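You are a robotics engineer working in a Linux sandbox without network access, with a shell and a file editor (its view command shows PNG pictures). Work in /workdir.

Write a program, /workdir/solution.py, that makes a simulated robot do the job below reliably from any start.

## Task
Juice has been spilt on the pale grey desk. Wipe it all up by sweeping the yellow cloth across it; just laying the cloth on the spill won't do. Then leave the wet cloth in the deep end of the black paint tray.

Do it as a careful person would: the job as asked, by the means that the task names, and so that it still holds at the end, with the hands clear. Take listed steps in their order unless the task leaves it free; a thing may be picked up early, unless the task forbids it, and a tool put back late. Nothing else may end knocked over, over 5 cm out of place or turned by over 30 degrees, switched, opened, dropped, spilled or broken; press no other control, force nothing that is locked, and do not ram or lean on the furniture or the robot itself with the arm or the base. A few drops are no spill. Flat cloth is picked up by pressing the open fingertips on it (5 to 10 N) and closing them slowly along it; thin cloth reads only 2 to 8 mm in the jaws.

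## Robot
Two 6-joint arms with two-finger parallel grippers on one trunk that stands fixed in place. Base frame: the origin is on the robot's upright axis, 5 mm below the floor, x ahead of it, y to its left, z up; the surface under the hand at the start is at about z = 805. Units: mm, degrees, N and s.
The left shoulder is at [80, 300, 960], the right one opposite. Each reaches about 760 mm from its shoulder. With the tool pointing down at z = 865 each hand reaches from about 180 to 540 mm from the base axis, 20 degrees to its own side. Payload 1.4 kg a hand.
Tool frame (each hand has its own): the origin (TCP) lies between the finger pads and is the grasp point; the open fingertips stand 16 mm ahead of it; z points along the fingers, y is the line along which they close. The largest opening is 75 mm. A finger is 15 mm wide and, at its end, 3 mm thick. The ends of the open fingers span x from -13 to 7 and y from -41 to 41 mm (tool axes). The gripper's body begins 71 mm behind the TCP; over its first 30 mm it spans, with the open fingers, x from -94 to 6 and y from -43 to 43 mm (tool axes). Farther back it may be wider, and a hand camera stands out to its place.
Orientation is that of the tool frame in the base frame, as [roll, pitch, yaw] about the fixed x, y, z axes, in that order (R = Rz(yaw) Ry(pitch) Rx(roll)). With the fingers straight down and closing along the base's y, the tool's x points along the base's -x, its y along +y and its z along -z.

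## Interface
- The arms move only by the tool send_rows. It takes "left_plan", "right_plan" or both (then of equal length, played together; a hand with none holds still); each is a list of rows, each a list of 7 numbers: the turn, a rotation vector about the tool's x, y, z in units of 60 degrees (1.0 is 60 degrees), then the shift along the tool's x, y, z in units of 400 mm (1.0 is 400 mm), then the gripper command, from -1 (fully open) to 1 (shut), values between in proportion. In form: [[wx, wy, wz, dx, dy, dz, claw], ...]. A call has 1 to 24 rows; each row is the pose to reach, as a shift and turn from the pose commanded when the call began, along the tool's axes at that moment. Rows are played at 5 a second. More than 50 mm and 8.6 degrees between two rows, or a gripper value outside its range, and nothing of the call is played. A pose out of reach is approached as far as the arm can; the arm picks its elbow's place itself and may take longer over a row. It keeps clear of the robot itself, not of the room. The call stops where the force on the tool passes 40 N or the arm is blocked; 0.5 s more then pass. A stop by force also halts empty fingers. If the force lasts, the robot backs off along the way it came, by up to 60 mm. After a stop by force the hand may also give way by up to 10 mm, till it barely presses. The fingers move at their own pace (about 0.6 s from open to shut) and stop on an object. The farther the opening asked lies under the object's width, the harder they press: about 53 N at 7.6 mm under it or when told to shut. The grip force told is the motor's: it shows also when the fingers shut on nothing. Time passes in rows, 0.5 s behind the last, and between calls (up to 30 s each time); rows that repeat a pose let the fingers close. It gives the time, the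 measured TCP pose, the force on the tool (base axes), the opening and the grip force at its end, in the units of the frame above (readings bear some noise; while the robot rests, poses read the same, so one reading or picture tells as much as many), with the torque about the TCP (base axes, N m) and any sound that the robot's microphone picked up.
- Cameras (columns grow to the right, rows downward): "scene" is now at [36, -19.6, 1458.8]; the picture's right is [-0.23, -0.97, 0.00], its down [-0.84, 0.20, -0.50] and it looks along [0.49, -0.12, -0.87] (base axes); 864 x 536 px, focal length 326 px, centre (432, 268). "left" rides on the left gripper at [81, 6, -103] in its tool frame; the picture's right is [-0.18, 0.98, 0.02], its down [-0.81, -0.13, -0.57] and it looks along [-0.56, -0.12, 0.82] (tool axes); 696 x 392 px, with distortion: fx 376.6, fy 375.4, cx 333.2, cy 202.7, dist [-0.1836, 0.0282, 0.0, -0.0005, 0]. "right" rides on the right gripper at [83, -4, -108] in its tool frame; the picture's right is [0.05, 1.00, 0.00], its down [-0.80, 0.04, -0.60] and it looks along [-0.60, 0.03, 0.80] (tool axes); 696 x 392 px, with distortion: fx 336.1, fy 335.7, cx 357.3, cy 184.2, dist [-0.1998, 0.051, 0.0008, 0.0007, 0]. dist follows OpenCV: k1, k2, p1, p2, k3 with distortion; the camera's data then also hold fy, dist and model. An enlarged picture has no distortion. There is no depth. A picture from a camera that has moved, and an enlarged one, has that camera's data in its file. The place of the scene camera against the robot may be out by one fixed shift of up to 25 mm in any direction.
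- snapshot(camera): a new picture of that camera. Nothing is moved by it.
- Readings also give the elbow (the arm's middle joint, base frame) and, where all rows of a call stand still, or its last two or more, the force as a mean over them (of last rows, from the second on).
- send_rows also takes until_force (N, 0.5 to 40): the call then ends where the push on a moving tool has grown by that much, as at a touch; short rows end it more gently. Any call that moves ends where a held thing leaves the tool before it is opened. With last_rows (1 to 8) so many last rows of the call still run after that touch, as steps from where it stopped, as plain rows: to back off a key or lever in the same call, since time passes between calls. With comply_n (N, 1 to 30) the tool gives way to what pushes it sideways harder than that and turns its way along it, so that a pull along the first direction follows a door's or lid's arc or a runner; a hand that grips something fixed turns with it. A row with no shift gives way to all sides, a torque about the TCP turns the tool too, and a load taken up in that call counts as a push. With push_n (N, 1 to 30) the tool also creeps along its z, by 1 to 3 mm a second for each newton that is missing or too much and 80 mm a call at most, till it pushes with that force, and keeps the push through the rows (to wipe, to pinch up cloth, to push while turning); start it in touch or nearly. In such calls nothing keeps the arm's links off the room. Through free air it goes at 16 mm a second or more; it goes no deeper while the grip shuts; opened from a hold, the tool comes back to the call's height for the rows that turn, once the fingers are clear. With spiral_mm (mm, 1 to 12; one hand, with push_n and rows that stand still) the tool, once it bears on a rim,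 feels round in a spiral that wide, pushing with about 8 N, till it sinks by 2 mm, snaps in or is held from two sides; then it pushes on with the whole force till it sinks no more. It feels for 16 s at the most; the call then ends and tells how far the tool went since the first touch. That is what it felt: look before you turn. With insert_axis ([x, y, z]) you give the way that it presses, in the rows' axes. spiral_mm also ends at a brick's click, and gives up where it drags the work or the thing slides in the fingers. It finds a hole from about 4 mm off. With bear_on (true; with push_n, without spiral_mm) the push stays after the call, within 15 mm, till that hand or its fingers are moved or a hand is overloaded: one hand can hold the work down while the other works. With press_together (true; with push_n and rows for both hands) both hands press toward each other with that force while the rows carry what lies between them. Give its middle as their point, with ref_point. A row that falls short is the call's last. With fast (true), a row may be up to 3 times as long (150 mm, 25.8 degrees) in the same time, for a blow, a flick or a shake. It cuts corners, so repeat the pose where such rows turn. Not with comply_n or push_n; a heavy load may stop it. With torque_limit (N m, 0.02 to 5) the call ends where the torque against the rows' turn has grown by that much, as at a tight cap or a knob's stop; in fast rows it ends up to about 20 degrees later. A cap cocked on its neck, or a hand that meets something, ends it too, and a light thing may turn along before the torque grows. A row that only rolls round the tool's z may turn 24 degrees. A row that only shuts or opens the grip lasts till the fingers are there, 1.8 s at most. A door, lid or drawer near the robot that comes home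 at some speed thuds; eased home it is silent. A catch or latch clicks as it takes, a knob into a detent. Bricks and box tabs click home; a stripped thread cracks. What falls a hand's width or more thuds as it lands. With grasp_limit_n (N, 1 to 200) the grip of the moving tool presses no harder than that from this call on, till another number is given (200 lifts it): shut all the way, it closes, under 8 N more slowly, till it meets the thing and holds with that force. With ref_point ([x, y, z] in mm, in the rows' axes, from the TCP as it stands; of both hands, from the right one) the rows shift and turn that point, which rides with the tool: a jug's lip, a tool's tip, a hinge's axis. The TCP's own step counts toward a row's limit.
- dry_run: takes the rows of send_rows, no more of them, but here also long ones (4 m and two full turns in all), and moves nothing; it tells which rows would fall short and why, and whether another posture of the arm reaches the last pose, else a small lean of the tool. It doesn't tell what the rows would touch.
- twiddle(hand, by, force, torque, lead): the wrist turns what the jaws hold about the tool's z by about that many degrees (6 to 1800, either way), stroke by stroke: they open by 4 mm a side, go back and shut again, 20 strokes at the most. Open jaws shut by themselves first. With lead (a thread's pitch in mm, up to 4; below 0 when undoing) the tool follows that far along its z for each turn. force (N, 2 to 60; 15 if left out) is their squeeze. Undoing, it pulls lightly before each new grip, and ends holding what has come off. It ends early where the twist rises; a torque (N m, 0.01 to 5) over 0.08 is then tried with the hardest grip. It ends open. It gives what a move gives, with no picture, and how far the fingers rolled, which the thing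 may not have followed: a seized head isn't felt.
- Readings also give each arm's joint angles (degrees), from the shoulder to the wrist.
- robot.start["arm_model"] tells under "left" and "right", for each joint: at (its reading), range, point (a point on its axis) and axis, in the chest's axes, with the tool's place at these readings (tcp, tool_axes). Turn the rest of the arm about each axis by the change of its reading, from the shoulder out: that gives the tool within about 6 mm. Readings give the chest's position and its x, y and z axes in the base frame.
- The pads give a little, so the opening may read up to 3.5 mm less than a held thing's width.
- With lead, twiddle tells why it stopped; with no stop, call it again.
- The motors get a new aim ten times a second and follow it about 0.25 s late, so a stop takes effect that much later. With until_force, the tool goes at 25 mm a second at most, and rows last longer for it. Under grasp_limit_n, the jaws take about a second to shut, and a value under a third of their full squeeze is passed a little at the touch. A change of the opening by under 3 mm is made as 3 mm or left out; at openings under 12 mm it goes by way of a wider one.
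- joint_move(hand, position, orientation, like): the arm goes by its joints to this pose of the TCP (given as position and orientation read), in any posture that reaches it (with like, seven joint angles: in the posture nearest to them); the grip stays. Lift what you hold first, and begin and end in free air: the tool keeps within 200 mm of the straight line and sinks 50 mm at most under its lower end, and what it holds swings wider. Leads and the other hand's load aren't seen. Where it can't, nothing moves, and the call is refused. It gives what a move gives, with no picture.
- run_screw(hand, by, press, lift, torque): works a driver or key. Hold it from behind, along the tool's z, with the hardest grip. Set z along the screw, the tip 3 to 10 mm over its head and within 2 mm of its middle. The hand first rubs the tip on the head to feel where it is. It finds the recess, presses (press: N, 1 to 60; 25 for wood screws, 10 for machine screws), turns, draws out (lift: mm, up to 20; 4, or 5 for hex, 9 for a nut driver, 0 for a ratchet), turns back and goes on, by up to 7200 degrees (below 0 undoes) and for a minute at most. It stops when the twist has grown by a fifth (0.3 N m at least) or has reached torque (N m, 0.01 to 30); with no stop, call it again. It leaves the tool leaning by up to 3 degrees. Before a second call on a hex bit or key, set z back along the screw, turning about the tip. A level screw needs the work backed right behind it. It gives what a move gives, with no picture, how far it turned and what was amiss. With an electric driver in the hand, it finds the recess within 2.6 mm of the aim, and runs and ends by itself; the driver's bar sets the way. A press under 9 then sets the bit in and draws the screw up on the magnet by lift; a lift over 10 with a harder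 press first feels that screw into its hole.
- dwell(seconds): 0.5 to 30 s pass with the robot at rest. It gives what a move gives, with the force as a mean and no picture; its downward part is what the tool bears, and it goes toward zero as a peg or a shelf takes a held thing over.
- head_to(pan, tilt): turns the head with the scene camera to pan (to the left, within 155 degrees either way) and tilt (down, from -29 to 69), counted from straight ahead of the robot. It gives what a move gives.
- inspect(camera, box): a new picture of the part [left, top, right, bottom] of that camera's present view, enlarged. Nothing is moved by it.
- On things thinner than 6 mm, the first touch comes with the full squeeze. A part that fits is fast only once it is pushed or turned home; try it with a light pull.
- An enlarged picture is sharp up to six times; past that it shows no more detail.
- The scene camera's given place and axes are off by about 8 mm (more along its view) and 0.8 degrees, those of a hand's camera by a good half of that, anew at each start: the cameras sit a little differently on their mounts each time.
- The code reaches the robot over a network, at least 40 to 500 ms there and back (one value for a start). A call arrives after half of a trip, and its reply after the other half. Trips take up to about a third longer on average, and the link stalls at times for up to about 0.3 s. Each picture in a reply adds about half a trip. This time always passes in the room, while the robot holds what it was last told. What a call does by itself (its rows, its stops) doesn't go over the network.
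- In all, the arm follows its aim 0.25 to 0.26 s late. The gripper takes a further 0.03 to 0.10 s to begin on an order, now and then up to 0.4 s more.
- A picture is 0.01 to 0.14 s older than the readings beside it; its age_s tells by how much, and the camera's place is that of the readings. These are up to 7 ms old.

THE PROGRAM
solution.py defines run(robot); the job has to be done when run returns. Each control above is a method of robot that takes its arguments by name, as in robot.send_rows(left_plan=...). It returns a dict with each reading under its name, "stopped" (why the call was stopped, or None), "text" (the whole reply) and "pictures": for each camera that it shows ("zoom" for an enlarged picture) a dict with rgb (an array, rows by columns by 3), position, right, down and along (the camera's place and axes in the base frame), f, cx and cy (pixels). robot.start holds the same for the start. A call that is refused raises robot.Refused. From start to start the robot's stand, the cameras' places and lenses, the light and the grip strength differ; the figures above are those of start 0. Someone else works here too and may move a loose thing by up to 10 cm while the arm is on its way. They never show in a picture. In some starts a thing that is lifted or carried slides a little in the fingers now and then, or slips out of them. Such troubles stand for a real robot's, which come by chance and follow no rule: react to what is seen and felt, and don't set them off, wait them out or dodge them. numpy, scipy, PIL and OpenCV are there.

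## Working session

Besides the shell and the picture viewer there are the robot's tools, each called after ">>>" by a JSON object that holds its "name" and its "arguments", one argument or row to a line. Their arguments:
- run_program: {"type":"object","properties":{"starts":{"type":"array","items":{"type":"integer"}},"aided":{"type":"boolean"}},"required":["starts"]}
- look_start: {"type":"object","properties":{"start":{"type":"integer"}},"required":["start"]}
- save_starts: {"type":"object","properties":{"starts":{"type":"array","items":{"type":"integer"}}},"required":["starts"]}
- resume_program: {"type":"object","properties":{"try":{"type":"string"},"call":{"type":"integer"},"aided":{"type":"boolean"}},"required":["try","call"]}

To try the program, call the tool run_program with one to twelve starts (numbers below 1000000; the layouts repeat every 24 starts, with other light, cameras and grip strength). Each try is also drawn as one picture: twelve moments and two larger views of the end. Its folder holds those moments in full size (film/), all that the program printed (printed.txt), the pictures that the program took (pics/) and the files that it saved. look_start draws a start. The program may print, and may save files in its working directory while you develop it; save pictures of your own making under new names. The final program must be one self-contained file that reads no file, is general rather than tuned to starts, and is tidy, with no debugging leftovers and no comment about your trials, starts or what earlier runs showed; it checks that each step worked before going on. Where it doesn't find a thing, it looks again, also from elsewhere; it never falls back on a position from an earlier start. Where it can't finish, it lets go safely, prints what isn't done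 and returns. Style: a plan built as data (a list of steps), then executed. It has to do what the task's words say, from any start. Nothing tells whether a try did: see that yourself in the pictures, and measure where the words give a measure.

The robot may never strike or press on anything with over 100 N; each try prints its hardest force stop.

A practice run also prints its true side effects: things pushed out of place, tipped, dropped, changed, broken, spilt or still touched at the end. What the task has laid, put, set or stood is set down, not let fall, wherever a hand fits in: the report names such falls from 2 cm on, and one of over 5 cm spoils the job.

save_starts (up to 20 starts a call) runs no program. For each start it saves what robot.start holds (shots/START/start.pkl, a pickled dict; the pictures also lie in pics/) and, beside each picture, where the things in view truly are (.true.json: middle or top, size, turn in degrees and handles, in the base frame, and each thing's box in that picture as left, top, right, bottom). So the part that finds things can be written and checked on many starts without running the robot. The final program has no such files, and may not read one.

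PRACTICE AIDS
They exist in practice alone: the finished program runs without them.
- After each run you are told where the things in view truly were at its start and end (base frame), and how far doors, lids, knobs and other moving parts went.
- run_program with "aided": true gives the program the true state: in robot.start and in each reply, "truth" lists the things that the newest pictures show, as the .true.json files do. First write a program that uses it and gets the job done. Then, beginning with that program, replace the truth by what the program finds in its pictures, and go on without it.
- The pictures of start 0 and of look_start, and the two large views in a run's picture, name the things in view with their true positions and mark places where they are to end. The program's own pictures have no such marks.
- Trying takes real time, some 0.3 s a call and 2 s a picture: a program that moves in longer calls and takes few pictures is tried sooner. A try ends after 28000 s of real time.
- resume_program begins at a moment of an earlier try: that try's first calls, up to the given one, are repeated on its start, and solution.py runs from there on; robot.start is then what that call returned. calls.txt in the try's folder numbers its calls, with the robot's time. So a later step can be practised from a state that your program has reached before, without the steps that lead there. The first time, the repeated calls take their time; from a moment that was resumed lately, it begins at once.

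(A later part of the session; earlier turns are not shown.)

```bash
cd /workdir && sed -n 1,480p main.py
```

```text
"""Wipe the juice off the desk with the yellow cloth, then leave the cloth in the tray's deep end.

Lengths are in mm, angles in degrees, forces in N. Places on the desk are kept as the scene camera
sees them; each arm measures once how far its own readings lie from that. The job itself is the
list PLAN at the end of the file.
"""
from collections import Counter, namedtuple
from contextlib import suppress

import cv2
import numpy as np
from scipy import ndimage
from scipy.spatial import ConvexHull
from scipy.spatial.transform import Rotation

# The robot. A pose is [x, y, z, heading, pitch]: the hand camera looks along the heading, the jaws
# close across it, and the pitch tips the fingers from straight down toward it.
PIVOT = {"left": np.array([60.0, 300.0]), "right": np.array([60.0, -300.0])}
SHOULDER = np.array([20.0, 960.0])  # out from the pivot, up from the base
UPPER_ARM, FOREARM, WRIST_LINK = 264.0, 252.0, 74.0
WRIST_IN_TOOL = np.array([-44.0, 0.0, -166.0])
TIP_IN_TOOL = np.array([7.0, 0.0, 16.0])
LONGEST_SPAN, SHARPEST_WRIST = 495.0, 96.0
FINGERS_DOWN = np.diag([-1.0, 1.0, -1.0])
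JAW_LINE = np.array([(0.0, across) for across in range(-45, 46, 15)])
HAND_OUTLINE = np.array([(-135, 0), (-120, 32), (-120, -32), (55, 35), (55, -35), (0, 45), (0, -45)], float)
OPEN, AJAR, SHUT = -1.0, -0.35, 1.0
PARKED = {"left": (290.0, 480.0, 1035.0, 38.0, 10.0), "right": (280.0, -530.0, 1040.0, -46.0, 10.0)}
EASY_REACH, DESK_REACH = 450.0, 610.0  # from the pivot
SPLAY, DRAG = 16.0, 18.0  # how far a pressing hand gives outward, and how far it trails when it slides
PITCH, TRAY_PITCH = 14.0, 8.0

# Looking.
GAZES = [(0, 58), (-30, 58), (30, 58), (0, 46), (0, 68)]  # head pan and tilt
ASKANCE = 50  # a pan by so much either way shifts the lamp's glare to another part of the desk
WORK_CENTRE, WORK_HALF = np.array([460.0, 0.0]), np.array([310.0, 660.0])

# The work.
NOMINAL_DESK = 805.0
TOUCH_HEIGHT, CARRY_HEIGHT, HOVER_HEIGHT = 20.0, 85.0, 160.0  # of the TCP over the desk
CLOTH_HEIGHT = 20.0
TRAY_HALF, TRAY_HEIGHT, TRAY_TAPER = np.array([172.0, 141.0]), 64.0, 14.0
WELL_START, WELL_MIDDLE = 0.2, 0.62  # shares of the way from the tray's middle to its deep end
PINCH_PUSH, WIPE_PUSH, REST_PUSH = 7.0, 5.0, 3.0
LEAST_GRIP, FIRM_GRIP = 1.0, 6.5  # openings below which the jaws hold nothing, or only an edge of the cloth
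LONGEST_FLAP = 165.0
SMEAR_RANGE = 50.0
TRIES = 6

# A sweep's zigzags: the share of the wet patch's width (its sign gives the way), how far the strokes
# pass the edge where the cloth comes in and the opposite one, and the length of a row.
Zigzag = namedtuple("Zigzag", "spread before beyond step")
ZIGZAGS = [Zigzag(-0.3, -4, -24, 12.0), Zigzag(0.7, 2, -8, 14.0), Zigzag(-1.1, 12, 12, 20.0)]


class Setback(Exception):
    """A step did not work out; the message says what was seen or felt."""


# ---------------------------------------------------------------- geometry

def unit(vectors):
    return vectors / np.linalg.norm(vectors, axis=-1, keepdims=True)


def direction(heading):
    return np.array([np.cos(np.radians(heading)), np.sin(np.radians(heading))])


def heading_of(vector):
    return float(np.degrees(np.arctan2(vector[1], vector[0])))


def frame(heading):
    """Rows: the level axes along the heading and to its left."""
    return np.array([direction(heading), direction(heading + 90)])


def grid_of(first, second):
    return np.stack(np.meshgrid(first, second, indexing="ij"), -1)


def attitude(side, pose):
    """The tool's axes at a pose, leant outward just enough for the arm to reach it, and that lean."""
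    position, heading, pitch = pose[:3], pose[3], pose[4]
    upright = Rotation.from_euler("ZY", [heading, -pitch], degrees=True).as_matrix() @ FINGERS_DOWN
    outward = unit(position[:2] - PIVOT[side])
    leans = np.arange(0.0, 55.0, 0.5)
    axes = Rotation.from_rotvec(np.outer(leans, [outward[1], -outward[0], 0]), degrees=True).as_matrix() @ upright
    wrist = position + axes @ WRIST_IN_TOOL
    out = wrist[:, :2] - PIVOT[side]
    link = unit(np.stack([np.sum(axes[:, :2, 2] * unit(out), -1), axes[:, 2, 2]], -1))
    joint = np.stack([np.linalg.norm(out, axis=-1), wrist[:, 2]], -1) - WRIST_LINK * link - SHOULDER
    span = np.linalg.norm(joint, axis=-1)
    corner = np.arccos(np.clip((span ** 2 + FOREARM ** 2 - UPPER_ARM ** 2) / (2 * span * FOREARM), -1, 1))
    bend = np.pi - np.arctan2(link[:, 0], -link[:, 1]) - np.arctan2(joint[:, 0], joint[:, 1]) - corner
    fits = (span <= LONGEST_SPAN) & (np.degrees(bend) <= SHARPEST_WRIST)
    first = np.argmax(fits) if fits.any() else -1
    return axes[first], leans[first]


# ---------------------------------------------------------------- seeing

def project(picture, points):
    """Pixels of base-frame points; far outside the picture for those behind the lens."""
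    rays = np.asarray(points, float) - picture["position"]
    depth = (rays @ picture["along"])[..., None]
    sideways = np.stack([rays @ picture["right"], rays @ picture["down"]], -1)
    pixels = (picture["cx"], picture["cy"]) + picture["f"] * sideways / np.maximum(depth, 1.0)
    return np.where(depth > 1.0, pixels, -1e4)


def blobs(mask, least):
    """The connected parts of a mask with at least so many cells, largest first."""
    labels = ndimage.label(mask)[0]
    sizes = np.bincount(labels.ravel())[1:]
    return [labels == k + 1 for k in np.argsort(-sizes) if sizes[k] >= least]


def hull_of(mask):
    filled = np.zeros(mask.shape, np.uint8)
    cv2.fillConvexPoly(filled, cv2.convexHull(cv2.findNonZero(mask.astype(np.uint8))), 1)
    return filled > 0


class TopView:
    """A picture laid on the level plane z, with its colours scaled so that the bare desk is white."""

    def __init__(self, picture, centre, half, z, cell=2.0):
        self.eye, self.z, self.cell = np.asarray(picture["position"], float), z, cell
        self.corner = np.asarray(centre[:2], float) + half
        shape = np.round(2 * np.broadcast_to(half, 2) / cell).astype(int)
        self.xy = self.corner - cell * np.moveaxis(np.indices(shape), 0, -1)
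        pixels = project(picture, np.dstack([self.xy, np.full(shape, z)])).astype(np.float32)
        smooth = cv2.GaussianBlur(np.asarray(picture["rgb"], np.float32), (0, 0), 0.8)
        self.seen = np.all((pixels >= 0) & (pixels <= np.array(smooth.shape[1::-1]) - 1), -1)
        if not self.seen.any():
            raise Setback("the place to look at is outside the picture")
        rgb = cv2.remap(smooth, pixels, None, cv2.INTER_LINEAR, borderMode=cv2.BORDER_REPLICATE) + 2
        shown = rgb[self.seen]
        low, high = np.percentile(shown[:, 2], (70, 92))
        self.rgb = rgb / np.median(shown[(shown[:, 2] >= low) & (shown[:, 2] <= high)], axis=0)
        self.light = self.rgb.max(-1)
        self.red, self.blue = self.rgb[..., 0] / self.rgb[..., 1], self.rgb[..., 2] / self.rgb[..., 1]

    def sample(self, layer, points):
        cells = np.moveaxis((self.corner - np.asarray(points, float)) / self.cell, -1, 0)
        return ndimage.map_coordinates(np.asarray(layer, np.float32), cells, order=1, mode="nearest")

    def resample(self, layer, grid):
        """As sample, but quicker, for a whole grid of places."""
        cells = np.float32((self.corner - grid)[..., ::-1] / self.cell)
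        return cv2.remap(np.float32(layer), cells, None, cv2.INTER_LINEAR, borderMode=cv2.BORDER_REPLICATE)

    def depth(self, mask):
        """How far each cell lies inside the mask; negative outside it."""
        inside, outside = (cv2.distanceTransform(m.astype(np.uint8), cv2.DIST_L2, 5) for m in (mask, ~mask))
        return self.cell * np.clip(inside - outside, -1e3, 1e3)

    def patches(self, mask, least_area):
        return blobs(mask & self.seen, least_area / self.cell ** 2)

    def yellow(self):
        return (self.blue < 0.5) & (self.red > 0.75) & (self.red < 1.2) & (self.light > 0.15) & self.seen

    def vivid(self):
        """Things whose own colour is stronger than that of a film of juice."""
        return ndimage.binary_opening(self.yellow() | (self.red - self.blue > 0.85), iterations=round(4 / self.cell))

    def amber(self):
        """Cells with the pale orange of juice, apart from the fringes of vivid things."""
        return ((self.red - self.blue > 0.18) & (self.red > 1.03) & (self.light > 0.55)
                & (self.depth(self.vivid()) < -6) & self.seen)


class Patch:
    """Something flat as seen from above."""

    def __init__(self, view, mask):
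        self.view, self.points, self.depths = view, view.xy[mask], view.depth(mask)
        self.centre = self.points.mean(0)

    def depth(self, points):
        return self.view.sample(self.depths, points)

    def thinned(self, spacing):
        return np.unique(np.round(self.points / spacing), axis=0) * spacing


class Tray(namedtuple("Tray", "centre half heading view")):
    """The rim's rectangle, with the heading toward the deep end, and the view that it was seen in."""

    def local(self, points):
        return (points - self.centre) @ frame(self.heading).T

    def depth(self, points):
        """How far points lie inside the rim's outer edge."""
        return np.min(self.half - np.abs(self.local(points)), -1)

    @property
    def well(self):
        return self.centre + WELL_MIDDLE * self.half[0] * direction(self.heading)


class Room:
    """The desk's front edge and the things that stand behind it, apart from the cloth and the tray."""

    def __init__(self, view, spill, tray):
        smooth = cv2.GaussianBlur(view.rgb, (0, 0), 1.0)
        edges = np.hypot(*np.gradient(np.log(smooth.mean(-1)))) > 0.035
        tinted = np.any(np.abs(smooth[..., ::2] / smooth[..., 1:2] - 1) > (0.08, 0.16), -1)
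        marks = (edges | tinted | (view.light < 0.45) | ~view.seen) & (spill.depth(view.xy) < -14)
        fields = view.patches(view.depth(~marks & (view.light > 0.65)) > 14, 8000)
        if not fields:
            raise Setback("no bare desk is seen")
        bare = view.depth(max(fields, key=lambda field: spill.depth(view.xy[field]).max())) > -18
        outline = ConvexHull(view.xy[bare])
        lengths = np.linalg.norm(np.subtract(*outline.points[outline.simplices.T]), axis=-1)
        self.view, self.front = view, outline.equations[np.argmax(lengths * (outline.equations[:, 0] < -0.85))]
        marks &= (self.margin(view.xy) > 12) & (tray.depth(view.xy) < -20)
        for cloth in view.patches(view.yellow(), 3000)[:1]:
            marks &= view.depth(hull_of(cloth)) < -16
        things = np.zeros_like(marks)
        for lump in view.patches(view.depth(marks) > -12, 3200):
            if view.depth(hull_of(lump & marks)).max() > 18:
                things |= view.depth(lump) > 12
        self.gaps = -view.depth(view.depth(view.depth(things) > -28) > 28)

    def margin(self, points):
        """How far points lie behind the desk's front edge."""
        return -(points @ self.front[:2] + self.front[2])

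    def gap(self, points):
        """How far points lie from the nearest thing."""
        return self.view.sample(self.gaps, points)


def find_cloth(view):
    parts = view.patches(ndimage.binary_closing(view.yellow(), iterations=2), 4000)
    return Patch(view, ndimage.binary_fill_holes(parts[0])) if parts else None


def find_spill(view):
    """The evenly amber patch that has the most bare desk around it, glare included."""
    amber = view.amber()
    bare = (view.light > 0.65) & (np.abs(view.red - 1) < 0.08) & (np.abs(view.blue - 1) < 0.14)
    best, best_score = None, 0.35
    for group in view.patches(view.depth(amber) > -5, 1200):
        wet = group & amber
        if not 600 < wet.sum() * view.cell ** 2 < 25000 or view.depth(wet).max() < 7:
            continue
        outline = hull_of(wet)
        ring = np.abs(view.depth(outline) + 20) < 10
        uneven = np.ptp(np.percentile(view.light[wet], (20, 80)))
        score = bare[ring].mean() - 2 * uneven
        if score > best_score:
            best, best_score = Patch(view, outline), score
    return best


def fit_black_rectangle(view, headings, around, radius, cell):
    """The score, heading, centre and half sizes of the blackest and sharpest rectangle of the tray's size."""
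    grey = np.clip((0.45 - np.ptp(view.rgb, axis=-1) / view.light) / 0.2, 0, 1)
    black = cv2.GaussianBlur(np.float32(np.clip(-np.log(view.light) / 1.3, 0, 1) * grey), (0, 0), 0.7)
    steps, fits = np.arange(-radius - 200, radius + 200, cell), []
    for heading in headings:
        places = around + grid_of(steps, steps) @ frame(heading)
        turned = view.resample(black, places)
        score = 4 * cv2.blur(np.minimum(turned, 0.5), tuple(int(1.8 * h / cell) | 1 for h in TRAY_HALF[::-1]))
        sizes = []
        for axis in (0, 1):
            length, gap = int(1.6 * TRAY_HALF[1 - axis] / cell) | 1, round(4 / cell)
            lines = cv2.blur(turned, (length, 1) if axis == 0 else (1, length))
            drop = np.roll(lines, gap, axis) - np.roll(lines, -gap, axis)
            halves = np.arange(int(0.91 * TRAY_HALF[axis] / cell), int(1.14 * TRAY_HALF[axis] / cell) + 1)
            sides = np.array([np.roll(drop, -k, axis) - np.roll(drop, k, axis) for k in halves])
            score += sides.max(0)
            sizes.append((halves * cell, sides))
        score[np.any(np.abs(places - WORK_CENTRE) > WORK_HALF - 110, -1)] = 0
        score[np.linalg.norm(places - around, axis=-1) > radius] = 0
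        i, j = np.unravel_index(score.argmax(), score.shape)
        half = np.array([halves[sides[:, i, j].argmax()] for halves, sides in sizes])
        fits.append((score[i, j], heading, places[i, j], half))
    return max(fits)


def fit_tray(view, heading, centre):
    """The black rectangle near a rough fit, if it is ribbed at one end and smooth at the other."""
    score, heading, centre, half = fit_black_rectangle(view, range(heading - 3, heading + 4), centre, 30, 2.0)
    # On the sides that face the camera the outline is the tray's foot, not its rim.
    offset = frame(heading) @ (centre - view.eye[:2])
    outline = np.array([half + offset, half - offset])
    rim = np.minimum(outline, outline * (1 + TRAY_HEIGHT / (view.eye[2] - view.z)) + TRAY_TAPER)
    centre, half = view.eye[:2] + (rim[0] - rim[1]) / 2 @ frame(heading), rim.mean(0)
    ribs = ndimage.white_tophat(cv2.GaussianBlur(view.light, (0, 0), 0.7), size=5)
    ribs[view.depth(view.yellow()) > -12] = 0
    end = grid_of(np.linspace(0.42, 0.7, 30), np.linspace(-0.45, 0.45, 50)) * half @ frame(heading)
    ahead, behind = (np.percentile(view.sample(ribs, centre + way * end), 80) for way in (1, -1))
    if score < 3.0 or max(ahead, behind) <= 2.8 * min(ahead, behind):
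        return None
    return Tray(centre, half, heading + (180 if ahead > behind else 0), view)


def find_tray(view):
    """The tray, whose outline may look square: the ribs tell which way is its length."""
    _, heading, centre, _ = fit_black_rectangle(view, range(0, 180, 4), WORK_CENTRE, 580, 5.0)
    return fit_tray(view, heading, centre) or fit_tray(view, heading + 90, centre)


def follow_tray(view, tray):
    """Where a tray seen before is now, going by the edges of its deep end: an arm may hide the rest."""
    def edges(source, heading, border):
        steps = [np.arange(-half, half, 2.0) for half in tray.half * (1 - WELL_MIDDLE, 1) + 10 + border]
        places = tray.well + grid_of(*steps) @ frame(heading)
        slope = np.dstack(np.gradient(cv2.GaussianBlur(source.resample(np.log(source.light), places), (0, 0), 1.0)))
        slope[source.resample(source.depth(source.yellow()), places) > -8] = 0
        return np.float32(slope / (np.linalg.norm(slope, axis=-1, keepdims=True) + 0.03))

    pattern, matches, border = edges(tray.view, tray.heading, 0), [], 130
    for heading in range(tray.heading - 30, tray.heading + 31, 2):
        match = cv2.matchTemplate(edges(view, heading, border), pattern, cv2.TM_CCORR) / np.sum(pattern ** 2)
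        shift = 2.0 * np.array(np.unravel_index(match.argmax(), match.shape)) - border
        matches.append((match.max(), heading, tray.well + shift @ frame(heading)))
    score, heading, well = max(matches)
    if score < 0.38:
        return None
    if np.linalg.norm(well - tray.well) < 8 and abs(heading - tray.heading) < 5:
        return tray
    return Tray(well - WELL_MIDDLE * tray.half[0] * direction(heading), tray.half, heading, view)


def find_tip(opened, shut, outward):
    """The point of the dark wedge that appears when the fingers shut."""
    wedges = shut.patches(ndimage.binary_opening((shut.light < 0.55) & (opened.light > 0.7), iterations=2), 200)
    if not wedges:
        return None
    points = shut.xy[wedges[0]]
    return points[np.argmax(points @ outward)]


# ---------------------------------------------------------------- moving

class Arm:
    """One arm; it keeps track of the pose last commanded, from which rows are counted."""

    def __init__(self, robot, side):
        self.robot, self.side, self.reading = robot, side, robot.start
        self.axes = self.measured_axes()
        self.aim = np.array([*self.read("position"), heading_of(-self.axes[:, 0]), 0.0])
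        self.claw = OPEN
        self.offset = np.zeros(2)  # from the scene camera's places to this arm's readings
        self.load = None  # outline of the held cloth, along and across the heading

    def read(self, name):
        return np.array(self.reading[f"{self.side}_{name}"], float)

    def measured_axes(self):
        return Rotation.from_euler("xyz", self.read("orientation"), degrees=True).as_matrix()

    @property
    def place(self):
        return self.aim[:2] - self.offset

    def reach(self, places):
        return np.linalg.norm(places + self.offset - PIVOT[self.side], axis=-1)

    def stretch(self, places):
        """A cost for reaching farther than is easy."""
        return 0.3 * np.maximum(self.reach(places) - EASY_REACH, 0)

    def bearing(self, place):
        return heading_of(place + self.offset - PIVOT[self.side])

    def pose(self, place, z, heading, pitch=PITCH):
        return np.array([*(place + self.offset), z, heading, pitch])

    def lean(self, pose):
        return attitude(self.side, pose)[1]

    def at_height(self, z):
        return np.array([*self.aim[:2], z, *self.aim[3:]])

    def play(self, poses, claws=None, push=None):
        """One call: a row for each pose, pressing straight down with the push if one is given."""
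        claws = [self.claw] * len(poses) if claws is None else claws
        attitudes = [attitude(self.side, pose)[0] for pose in poses]
        rows = [np.r_[Rotation.from_matrix(self.axes.T @ axes).as_rotvec(degrees=True) / 60,
                      self.axes.T @ (pose - self.aim)[:3] / 400, claw].tolist()
                for pose, axes, claw in zip(poses, attitudes, claws)]
        options = {} if push is None else {"push_n": push, "insert_axis": (-self.axes[2]).tolist()}
        self.reading = self.robot.send_rows(**{f"{self.side}_plan": rows}, **options)
        self.aim, self.axes, self.claw = poses[-1].copy(), attitudes[-1], float(claws[-1])
        astray = np.linalg.norm((self.read("position") - self.aim[:3])[:2]) > (35 if push is None else 75)
        if self.reading["stopped"] or astray:
            self.recount()
        if self.load is not None and self.read("width") < LEAST_GRIP:
            self.load = None
            raise Setback(f"the cloth left the {self.side} hand")
        if self.reading["stopped"] or astray:
            raise Setback(f"the {self.side} arm did not get to its goal ({self.reading['stopped'] or 'it fell short'})")

    def recount(self, sag=0.0, twist=0.0):
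        """Count from the measured pose, if it is more than the sag or twist off the pose kept."""
        if np.linalg.norm(self.read("position") - self.aim[:3]) > sag:
            self.aim[:3] = self.read("position")
        if np.degrees(Rotation.from_matrix(self.axes.T @ self.measured_axes()).magnitude()) > twist:
            self.axes = self.measured_axes()
            self.aim[3] = heading_of(-self.axes[:, 0])

    def move(self, *goals, step=45.0, push=None):
        """Go through the goals on straight lines, in rows of at most the step and 7 degrees."""
        first = Rotation.from_matrix(self.axes.T @ attitude(self.side, self.aim)[0]).as_rotvec(degrees=True)
        if np.linalg.norm(first) > 1.5:
            self.turn_in_place(first)
        poses, here = [], self.aim
        for goal in np.array(goals, float):
            count = max(1, int(np.ceil(np.linalg.norm((goal - here)[:3]) / step)))
            for _ in range(4):
                leg = np.linspace(here, goal, count + 1)
                turns = Rotation.from_matrix([attitude(self.side, pose)[0] for pose in leg])
                sharpest = np.degrees((turns[:-1].inv() * turns[1:]).magnitude().max())
                if sharpest <= 7.0:
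                    break
                count = int(np.ceil(count * sharpest / 6.8))
            poses += list(leg[1:])
            here = goal
        for start in range(0, len(poses), 24):
            self.play(poses[start:start + 24], push=push)

    def turn_in_place(self, turn):
        """Bring the tool back to the attitude of its pose after a call that was cut short."""
        shares = np.linspace(0, 1, int(np.linalg.norm(turn) / 7) + 2)[1:]
        rows = [[*(share * turn / 60).tolist(), 0.0, 0.0, 0.0, self.claw] for share in shares]
        self.reading = self.robot.send_rows(**{f"{self.side}_plan": rows})
        self.axes = attitude(self.side, self.aim)[0]

    def set_claw(self, claw, rows=1, push=None):
        self.play([self.aim] * rows, np.linspace(self.claw, claw, rows + 1)[1:], push)

    def press(self, push):
        """Creep down until the hand sinks no farther."""
        for _ in range(8):
            before = self.read("position")[2]
            self.play([self.aim] * 6, push=push)
            if before - self.read("position")[2] < 3.0:
                return
        raise Setback(f"the {self.side} hand felt nothing under it")

    def gather(self, push):
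        """Shut the jaws slowly while pressing; the call may be cut short where the cloth shifts in them."""
        with suppress(Setback):
            self.set_claw(SHUT, rows=8, push=push)
        self.set_claw(SHUT, rows=2, push=push)

    def travel(self, goal, step=45.0):
        """Move to a pose in free air."""
        self.move(goal, step=step)
        self.recount(sag=13.0, twist=4.5)

    def rise(self, z):
        """Go straight up to z, by the readings: pressing leaves the command deeper than is known."""
        for _ in range(3):
            if self.read("position")[2] > z - 20:
                break
            self.travel(self.at_height(self.aim[2] + z - self.read("position")[2] + 8), step=25.0)
            self.aim[2] = self.read("position")[2] + 3

    def park(self, safe_z):
        if np.linalg.norm(self.aim - PARKED[self.side]) > 20:
            if self.claw > AJAR and self.read("width") >= LEAST_GRIP:
                self.set_claw(AJAR)
            self.rise(safe_z)
            self.travel(PARKED[self.side])


class Job:
    """The robot and what it has found out so far."""

    def __init__(self, robot):
        self.robot = robot
```

```bash
cd /workdir && sed -n 480,960p main.py
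```

```text
        self.robot = robot
        self.arms = [Arm(robot, "right"), Arm(robot, "left")]
        self.desk, self.desk_felt = NOMINAL_DESK, False
        self.gaze = self.scene = self.overview = None
        self.spill = self.wet = self.cloth = self.tray = self.room = None
        self.sweep_headings, self.poor_grips = [], 0

    @property
    def holder(self):
        return next((arm for arm in self.arms if arm.load is not None), None)

    def nearest_arm(self, place):
        return min(self.arms, key=lambda arm: arm.reach(place))

    def photo(self, centre, half, z, gaze=GAZES[0]):
        """An enlarged scene picture of a level rectangle."""
        if gaze != self.gaze:
            self.robot.head_to(pan=gaze[0], tilt=gaze[1])
            self.gaze, self.scene = gaze, self.robot.snapshot(camera="scene")["pictures"]["scene"]
        corners = centre[:2] + grid_of([-1, 1], [-1, 1]).reshape(4, 2) * half
        size = np.shape(self.scene["rgb"])[1::-1]
        pixels = np.clip(project(self.scene, np.c_[corners, np.full(4, z)]), 0, size)
        if np.ptp(pixels, axis=0).min() < 20:
            raise Setback("the place to look at is outside the picture")
        box = np.r_[pixels.min(0), pixels.max(0)].round().astype(int).tolist()
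        return self.robot.inspect(camera="scene", box=box)["pictures"]["zoom"]

    def close_up(self, centre, half, z, gaze=GAZES[0]):
        return TopView(self.photo(centre, half, z, gaze), centre, half, z, cell=1.0)

    def look(self, gaze=GAZES[0]):
        self.overview = self.photo(WORK_CENTRE, WORK_HALF, self.desk + TRAY_HEIGHT / 2, gaze)

    def view(self, height):
        return TopView(self.overview, WORK_CENTRE, WORK_HALF, self.desk + height)

    def search(self, name, finder, height):
        """Find a thing in the latest overview, or else in new ones with the head turned."""
        for gaze in [None, *GAZES]:
            if gaze is not None:
                self.look(gaze)
            found = finder(self.view(height))
            if found is not None:
                return found
        raise Setback(f"the {name} is not seen")

    def park_empty_hands(self):
        for arm in self.arms:
            if arm.load is None:
                arm.park(self.desk + HOVER_HEIGHT)

    def clearance(self, points):
        """How far points lie from the tray and the other things."""
        return np.minimum(self.room.gap(points), 10 - self.tray.depth(points))

    def crowding(self, outlines):
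        """A cost for outlines of the hand or cloth that come near other things."""
        intrusion = np.maximum(20 - self.clearance(outlines), 0)
        return intrusion.max(-1) + 4 * intrusion.mean(-1)

    def free_spot(self, outline, penalty):
        """The place on the desk where an outline has room and the penalty is least, and its cost."""
        places = self.room.view.xy[::6, ::6].reshape(-1, 2)
        places = places[(self.room.margin(places) > 45) & (self.room.gap(places) > 20)]
        if not len(places):
            raise Setback("there is no free place on the desk")
        points = places[:, None] + outline
        costs = self.crowding(points) + np.maximum(15 - self.room.margin(points), 0).max(-1) + penalty(places)
        return costs.min(), places[costs.argmin()]


# ---------------------------------------------------------------- choosing grips and paths

def squeezed(cloth, place, heading):
    """The cloth's outline about the hand, once the jaws have gathered it."""
    points = (cloth.thinned(14.0) - place) @ frame(heading).T
    points[:, 1] = np.sign(points[:, 1]) * np.maximum(np.abs(points[:, 1]) - 22, 0.6 * np.abs(points[:, 1]))
    return points


def choose_grip(job, arm):
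    """A pose over the thick middle of the cloth, with the jaws closing across its length but not across the rim."""
    cloth, choices = job.cloth, []
    places = cloth.thinned(8.0)
    central = 0.6 * np.linalg.norm(places - cloth.centre, axis=-1) - np.minimum(cloth.depth(places), 40)
    for turn in range(-80, 81, 10):
        heading = arm.bearing(cloth.centre) + turn
        jaws = places[:, None] + JAW_LINE @ frame(heading)
        costs = central + 1.5 * np.std(cloth.points @ direction(heading + 90)) + 0.002 * turn ** 2
        inward = job.tray.depth(jaws)
        costs += 12 * np.maximum(np.minimum(inward.max(-1) + 11, 21 - inward.min(-1)), 0)
        costs += 0.6 * arm.lean(arm.pose(cloth.centre, job.desk + TOUCH_HEIGHT, heading, 28.0))
        if job.tray.depth(cloth.centre) < 0:
            costs += 0.3 * job.crowding(places[:, None] + HAND_OUTLINE @ frame(heading))
            costs += 2 * np.maximum(12 - job.room.margin(jaws), 0).max(-1)
        choices.append((costs.min(), heading, places[costs.argmin()]))
    _, heading, place = min(choices)
    poses = [arm.pose(place, job.desk + TOUCH_HEIGHT, heading, pitch) for pitch in np.arange(PITCH, 33.0, 2.0)]
    return next((pose for pose in poses if arm.lean(pose) == 0), poses[-1])


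def strokes(wet, load, heading, way):
    """Zigzags square to the heading, from dry desk across the wet points; each covers the smears of the last."""
    axes = frame(heading) * [[1], [way]]
    local = wet @ axes.T
    middle, half = (local.max(0) + local.min(0)) / 2, np.maximum(np.ptp(local, axis=0) / 2, (16, 20))
    rounds = [[] for _ in ZIGZAGS]
    rounds[0].append((0, -half[1] - (way * load[:, 1]).max()))
    for path, zigzag in zip(rounds, ZIGZAGS):
        width = zigzag.spread * half[0]
        for lane in np.linspace(-width, width, int(abs(width) / 16) + 2):
            path += [(lane, max(half[1] + zigzag.beyond, 8)), (lane, -half[1] - zigzag.before)]
    return [(middle + np.array(path)) @ axes for path in rounds]


def kept_clear(job, arm, path, heading):
    """The path with its corners drawn back from other things, and what that costs at each corner.

    The cloth's hem gives way, so each sweep that leaves juice behind lets the next go a little closer.
    """
    wanted = max(10 - 12 * len(job.sweep_headings), -20)
    steps = np.array([-64, -46, -32, -24, -16, -8, 0, 8, 16, 24, 32, 46, 64])
    shifts = grid_of(steps, steps).reshape(-1, 2)
    places = path[:, None] + shifts
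    outline = np.vstack([arm.load, HAND_OUTLINE]) @ frame(heading)
    clearance = job.clearance(places[:, :, None] + outline).min(-1)
    costs = np.linalg.norm(shifts, axis=-1) + 3 * np.maximum(45 - job.room.margin(places), 0)
    costs += 3 * np.maximum(wanted - clearance, 0) + 0.3 * np.maximum(35 - clearance, 0)
    return path + shifts[costs.argmin(-1)], costs.min(-1)


def choose_sweep(job, arm):
    """The heading and zigzags that keep the cloth and the hand best clear of everything else."""
    choices = []
    for turn in np.sign(PIVOT[arm.side][1]) * np.arange(-90, 41, 10):
        heading = arm.bearing(job.wet.mean(0)) + turn
        nose = job.wet.mean(0) + np.outer(np.arange(80, 160, 10), direction(heading))
        for way in (1, -1):
            rounds = strokes(job.wet, arm.load, heading, way)
            corners, losses = kept_clear(job, arm, np.vstack(rounds), heading)
            cost = losses.max() + 3 * losses.mean() + 1.5 * max(40 - job.room.gap(nose).min(), 0)
            cost += 0.5 * arm.lean(arm.pose(corners[arm.reach(corners).argmax()], job.desk + TOUCH_HEIGHT, heading))
            cost += 0.002 * turn ** 2 + 0.05 * abs(heading - arm.aim[3])
            cost += 15 * sum(abs(heading - used) < 15 for used in job.sweep_headings)
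            choices.append((cost, heading, way, rounds))
    _, heading, _, rounds = min(choices)
    return heading, rounds


def overdrawn(job, arm, path, heading):
    """The places to command so that a pressing hand, which splays and trails, follows the path kept clear."""
    centre, across = job.wet.mean(0), direction(heading + 90)
    lead = DRAG * np.outer(np.sign((path - centre) @ across), across) - SPLAY * direction(arm.bearing(centre))
    return kept_clear(job, arm, path, heading)[0] + lead


def choose_bed(tray, arm):
    """The place and heading of the hand that put the held cloth lengthwise into the deep end."""
    choices = []
    for turn in range(-85, 86, 5):
        heading = arm.bearing(tray.well) + turn
        local = arm.load @ frame(heading) @ frame(tray.heading).T
        across, along = np.ptp(local, axis=0)
        middle = np.clip((local.max(0) + local.min(0) + 2 * local.mean(0)) / 4, (-8, -45), (14, 45))
        cost = across + 2 * max(along - 2 * tray.half[1] + 60, 0) + 0.1 * abs(turn)
        choices.append((cost, heading, tray.well - middle @ frame(tray.heading)))
    _, heading, place = min(choices)
    return place, heading


# ---------------------------------------------------------------- handling the cloth

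def survey(job):
    """With the empty hands out of the way, see where the cloth, the tray and the other things are now."""
    job.park_empty_hands()
    job.look()
    if follow_tray(job.view(TRAY_HEIGHT), job.tray) is not job.tray:
        job.tray = job.search("tray", lambda view: find_tray(view) or follow_tray(view, job.tray), TRAY_HEIGHT)
    job.cloth = job.search("cloth", find_cloth, CLOTH_HEIGHT)
    job.room = Room(job.view(0.0), job.spill, job.tray)


def cloth_has_stayed(job):
    """Whether the yellow that shows around the hovering hand is where the cloth was seen."""
    job.look()
    view = job.view(CLOTH_HEIGHT)
    parts = [view.xy[part] for part in view.patches(view.yellow(), 2500)]
    near = [points for points in parts if job.cloth.depth(points).max() > -30]
    if not near:
        return False
    points = np.vstack(near)
    return len(points) > 0.4 * len(job.cloth.points) and np.mean(job.cloth.depth(points) > -6) > 0.94


def pinch(job, arm):
    """Press the open fingertips on the cloth, close them slowly and lift."""
    if arm.reach(job.cloth.centre) > DESK_REACH + 40:
        raise Setback("the cloth lies out of reach")
    grip = choose_grip(job, arm)
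    place, heading = grip[:2] - arm.offset, grip[3]
    in_tray = job.tray.depth(place) > -20
    arm.claw = OPEN
    arm.travel(grip + [0, 0, HOVER_HEIGHT - TOUCH_HEIGHT, 0, 0])
    if not cloth_has_stayed(job):
        raise Setback("the cloth is no longer where it was seen")
    arm.move(grip + [0, 0, CARRY_HEIGHT - TOUCH_HEIGHT, 0, 0], step=30.0)
    if not in_tray:
        arm.move(grip, step=16.0)
    arm.press(PINCH_PUSH)
    arm.gather(PINCH_PUSH)
    felt = arm.read("position")[2] - TOUCH_HEIGHT
    if arm.read("width") < LEAST_GRIP:
        raise Setback("the jaws shut on nothing")
    if not in_tray and arm.read("width") < FIRM_GRIP and job.poor_grips < 2:
        job.poor_grips += 1
        raise Setback("the jaws hold only a thin fold of the cloth")
    if not in_tray and not job.desk_felt:
        job.desk, job.desk_felt = felt, True
    arm.load = squeezed(job.cloth, place, heading)
    arm.rise(job.desk + (HOVER_HEIGHT if in_tray else CARRY_HEIGHT))


def carry(job, arm, place, heading, pitch=PITCH):
    """Take the cloth to over a place: low over bare desk, higher where something is in the way."""
    way = zip(np.linspace(arm.place, place, 20), np.linspace(arm.aim[3], heading, 20))
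    swept = np.vstack([spot + np.vstack([arm.load, JAW_LINE]) @ frame(turn) for spot, turn in way])
    blocked = job.tray.depth(swept).max() > 0 or job.room.gap(swept).min() < 0
    z = job.desk + (HOVER_HEIGHT if blocked else CARRY_HEIGHT)
    arm.rise(z)
    arm.travel(arm.pose(place, z, heading, pitch), step=32.0)


def lay_down(job, arm, floor=0.0):
    """Lower the cloth until it rests and let go of it."""
    arm.move(arm.at_height(job.desk + floor + TOUCH_HEIGHT + 4), step=20.0)
    arm.press(REST_PUSH)
    arm.load = None
    arm.set_claw(AJAR, rows=2)


def set_aside(job, arm):
    """Lay the cloth on the nearest free part of the desk."""
    heading = arm.aim[3]
    place = job.free_spot(np.vstack([arm.load, 1.4 * JAW_LINE]) @ frame(heading), lambda places: (
        0.1 * np.linalg.norm(places - arm.place, axis=-1) + arm.stretch(places)))[1]
    carry(job, arm, place, heading)
    lay_down(job, arm)


def sight_load(job, arm):
    """Add what shows of the cloth around the lowered hand to its outline; give up a grip that leaves a long flap."""
    job.look()
    view, place = job.view(CLOTH_HEIGHT), arm.read("position")[:2] - arm.offset
    for part in view.patches(view.yellow() & (job.room.gap(view.xy) > 0), 300):
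        points = (Patch(view, part).thinned(14.0) - place) @ frame(arm.aim[3]).T
        if np.linalg.norm(points, axis=-1).min() < 120:
            arm.load = np.vstack([arm.load, points])
    if np.linalg.norm(arm.load, axis=-1).max() > LONGEST_FLAP and job.poor_grips < 2:
        job.poor_grips += 1
        set_aside(job, arm)
        raise Setback("a long flap of the cloth trails from the hand")


def pass_over(job, giver, taker):
    """Lay the cloth on bare desk where the other hand reaches it."""
    def stretch(places):
        return giver.stretch(places) + taker.stretch(places)

    between = job.free_spot(np.zeros((1, 2)), stretch)[1]
    choices = []
    for heading in np.linspace(giver.bearing(between), taker.bearing(between), 7)[1:-1]:
        cost, place = job.free_spot(np.vstack([giver.load, 1.4 * JAW_LINE]) @ frame(heading), stretch)
        choices.append((cost + 0.3 * abs(heading - taker.bearing(place)), heading, place))
    _, heading, place = min(choices)
    carry(job, giver, place, heading)
    lay_down(job, giver)


def take_cloth_for(job, goal, farthest):
    """Get the cloth into a hand that reaches the goal, by way of the desk if it has to change hands."""
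    able = [arm for arm in job.arms if arm.reach(goal) <= farthest] or [job.nearest_arm(goal)]
    for _ in range(2):
        if job.holder is not None and job.holder not in able:
            pass_over(job, job.holder, able[0])
        if job.holder is None:
            survey(job)
            near = [arm for arm in able if arm.reach(job.cloth.centre) <= DESK_REACH] or job.arms
            pinch(job, min(near, key=lambda arm: arm.reach(job.cloth.centre)))
    if job.holder not in able:
        raise Setback("the cloth did not get into a hand that reaches")


def sight_fingertips(job, arm):
    """Show the fingertips to the scene camera against bare desk, and note how far off it sees them."""
    for ahead in (430.0, 470.0, 390.0):
        wish = np.array([ahead, job.spill.centre[1] / 2])
        backdrop = job.free_spot(grid_of([-40, 0, 40], [-40, 0, 40]).reshape(-1, 2),
                                 lambda places: 0.3 * np.linalg.norm(places - wish, axis=-1))[1]
        eye, z = job.room.view.eye, job.desk + HOVER_HEIGHT - 20
        place = eye[:2] + (backdrop - eye[:2]) * (eye[2] - z + TIP_IN_TOOL[2]) / (eye[2] - job.desk)
        arm.claw = OPEN
        arm.travel(arm.pose(place, z, 0.6 * arm.bearing(place), 0.0))
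        opened = job.photo(place, 85.0, z - TIP_IN_TOOL[2])
        arm.set_claw(SHUT)
        shut = job.photo(place, 85.0, z - TIP_IN_TOOL[2])
        axes = arm.measured_axes()
        tip = arm.read("position") + axes @ TIP_IN_TOOL
        views = [TopView(picture, tip, 70.0, tip[2], cell=1.0) for picture in (opened, shut)]
        seen = find_tip(*views, unit(eye[:2] - tip[:2]) + 0.7 * unit(axes[:2, 0]))
        if seen is not None and np.linalg.norm(tip[:2] - seen) < 60:
            arm.offset = tip[:2] - seen
            return
    raise Setback(f"the {arm.side} fingertips are not seen")


def juice_left(job, gaze):
    """The places around the spill that have the colour of juice: plainly, and plainly or faintly."""
    view = job.close_up(job.spill.centre, np.array([120.0, 150.0]), job.spill.view.z, gaze)
    bare = (job.spill.depth(view.xy) > -SMEAR_RANGE) & (job.room.margin(view.xy) > 12)
    bare &= (job.clearance(view.xy) > 16) & (view.depth(view.vivid() | ~view.seen) < -20)
    tint = cv2.GaussianBlur(view.red - view.blue, (0, 0), 1.0)
    around = cv2.medianBlur(np.uint8(np.clip(128 + 256 * tint, 0, 255)), 41) / 256 - 0.5
    plain = bare & view.amber()
    faint = bare & (tint - around > 0.07) & (view.light > 0.6)
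    return [view.xy[ndimage.binary_opening(mask)] for mask in (plain, plain | faint)]


# ---------------------------------------------------------------- the steps and their checks

def locate_spill(job):
    job.look()
    job.spill = job.search("spill", find_spill, 0.0)
    job.wet = job.spill.points
    job.tray = job.search("tray", find_tray, TRAY_HEIGHT)
    job.room = Room(job.view(0.0), job.spill, job.tray)


def sight_hands(job):
    for arm in job.arms:
        job.park_empty_hands()
        sight_fingertips(job, arm)


def take_cloth_for_spill(job):
    take_cloth_for(job, job.spill.centre, DESK_REACH)


def sweep(job):
    arm = job.holder
    job.look()
    job.tray = follow_tray(job.view(TRAY_HEIGHT), job.tray) or job.tray
    heading, rounds = choose_sweep(job, arm)
    z = job.desk + TOUCH_HEIGHT - 10
    carry(job, arm, overdrawn(job, arm, rounds[0], heading)[0], heading)
    arm.move(arm.at_height(z), step=20.0)
    for path, zigzag in zip(rounds, ZIGZAGS):
        sight_load(job, arm)
        poses = [arm.pose(place, z, heading) for place in overdrawn(job, arm, path, heading)]
        arm.move(*poses, step=zigzag.step, push=WIPE_PUSH)
    job.sweep_headings.append(heading)
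    aside = job.spill.centre + 200 * unit(PIVOT[arm.side] * [0, 1]) - [50, 0]
    heading = (heading + arm.bearing(aside)) / 2
    place = job.free_spot(arm.load @ frame(heading), lambda places: 0.4 * np.linalg.norm(places - aside, axis=-1))[1]
    carry(job, arm, place, heading)


def take_cloth_for_tray(job):
    take_cloth_for(job, job.tray.well, EASY_REACH)


def lay_in_tray(job):
    arm = job.holder
    for _ in range(3):
        carry(job, arm, *choose_bed(job.tray, arm), TRAY_PITCH)
        job.look()
        tray = follow_tray(job.view(TRAY_HEIGHT), job.tray)
        if tray is job.tray:
            lay_down(job, arm, floor=5.0)
            return
        if tray is None:
            break
        job.tray = tray
    set_aside(job, arm)
    raise Setback("the tray is no longer where it was seen")


def check_hands_clear(job):
    for arm in job.arms:
        if np.linalg.norm(arm.read("position") - PARKED[arm.side][:3]) > 40:
            raise Setback(f"the {arm.side} hand is not clear of the desk")


def check_spill_in_reach(job):
    if job.nearest_arm(job.spill.centre).reach(job.spill.centre) > DESK_REACH:
        raise Setback("the spill lies out of reach")


def check_hands_agree(job):
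    if np.linalg.norm(job.arms[0].offset - job.arms[1].offset) > 40:
        raise Setback("the two hands disagree on where the scene camera is")


def check_cloth_held(job):
    if job.holder is None or job.holder.read("width") < LEAST_GRIP:
        raise Setback("no hand holds the cloth")


def check_desk_dry(job):
    """Faint specks count as juice while the cloth is in hand, until they have outlasted three sweeps."""
    strict = job.holder is not None and len(job.sweep_headings) < 3
    for turn in (ASKANCE, -ASKANCE):
        plain, faint = juice_left(job, (round(heading_of(job.spill.centre)) + turn, 62))
        if len(plain) > 25 or (strict and len(faint) > 15):
            job.wet = faint
            raise Setback(f"about {len(faint)} square mm of juice are still seen")


def check_cloth_released(job):
    if any(job.tray.depth(arm.place) > 0 and arm.read("width") < 40 for arm in job.arms):
        raise Setback("the jaws have not opened")


def check_cloth_in_well(job):
    tray, view = job.tray, job.view(TRAY_HEIGHT)
    over_rim = np.mean(tray.depth((find_cloth(view) or job.cloth).points) < -6)
    local = tray.local(job.cloth.points)
    on_ramp = np.mean(local[:, 0] < WELL_START * tray.half[0])
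    if over_rim > 0.03 or on_ramp > 0.15:
        raise Setback(f"{over_rim:.0%} of the cloth is seen outside the rim and {on_ramp:.0%} short of the deep end")


Step = namedtuple("Step", "name act check retry_from")

PLAN = [
    Step("clear the view", Job.park_empty_hands, check_hands_clear, "clear the view"),
    Step("find the spill", locate_spill, check_spill_in_reach, "find the spill"),
    Step("match the camera to the hands", sight_hands, check_hands_agree, "match the camera to the hands"),
    Step("pick up the cloth", take_cloth_for_spill, check_cloth_held, "pick up the cloth"),
    Step("wipe up the juice", sweep, check_desk_dry, "pick up the cloth"),
    Step("get the cloth ready for the tray", take_cloth_for_tray, check_cloth_held, "get the cloth ready for the tray"),
    Step("lay the cloth in the deep end", lay_in_tray, check_cloth_released, "get the cloth ready for the tray"),
    Step("take the hands away", Job.park_empty_hands, check_hands_clear, "take the hands away"),
    Step("see that the cloth lies well", survey, check_cloth_in_well, "get the cloth ready for the tray"),
    Step("see that the desk is still dry", Job.park_empty_hands, check_desk_dry, "pick up the cloth"),
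]


def let_go_safely(job):
    """Set a held cloth down and park the hands, as far as they will go."""
    for arm in job.arms:
        try:
            if arm.load is not None:
                set_aside(job, arm)
            arm.park(job.desk + HOVER_HEIGHT)
        except (Setback, job.robot.Refused) as trouble:
            print(f"The {arm.side} hand could not be cleared: {trouble}.")


def run(robot):
    job, names, setbacks, index = Job(robot), [step.name for step in PLAN], Counter(), 0
    while index < len(PLAN):
        step = PLAN[index]
        try:
            step.act(job)
            step.check(job)
            index += 1
        except (Setback, robot.Refused) as trouble:
            print(f"Setback in '{step.name}': {trouble}.")
            setbacks[step.name] += 1
            if setbacks[step.name] >= TRIES:
                let_go_safely(job)
                print("Not done: " + "; ".join(names[index:]) + ".")
                return
            index = names.index(step.retry_from)
    print("Done: no juice is seen on the desk, and the cloth lies in the tray's deep end.")
```

```bash
cd /workdir && cp main.py solution.py && cp main.py main_v4.py && python -m py_compile solution.py && grep -n "open(\|truth\|imwrite\|pickle\|\.save" solution.py; echo ok
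```

```text
ok
```

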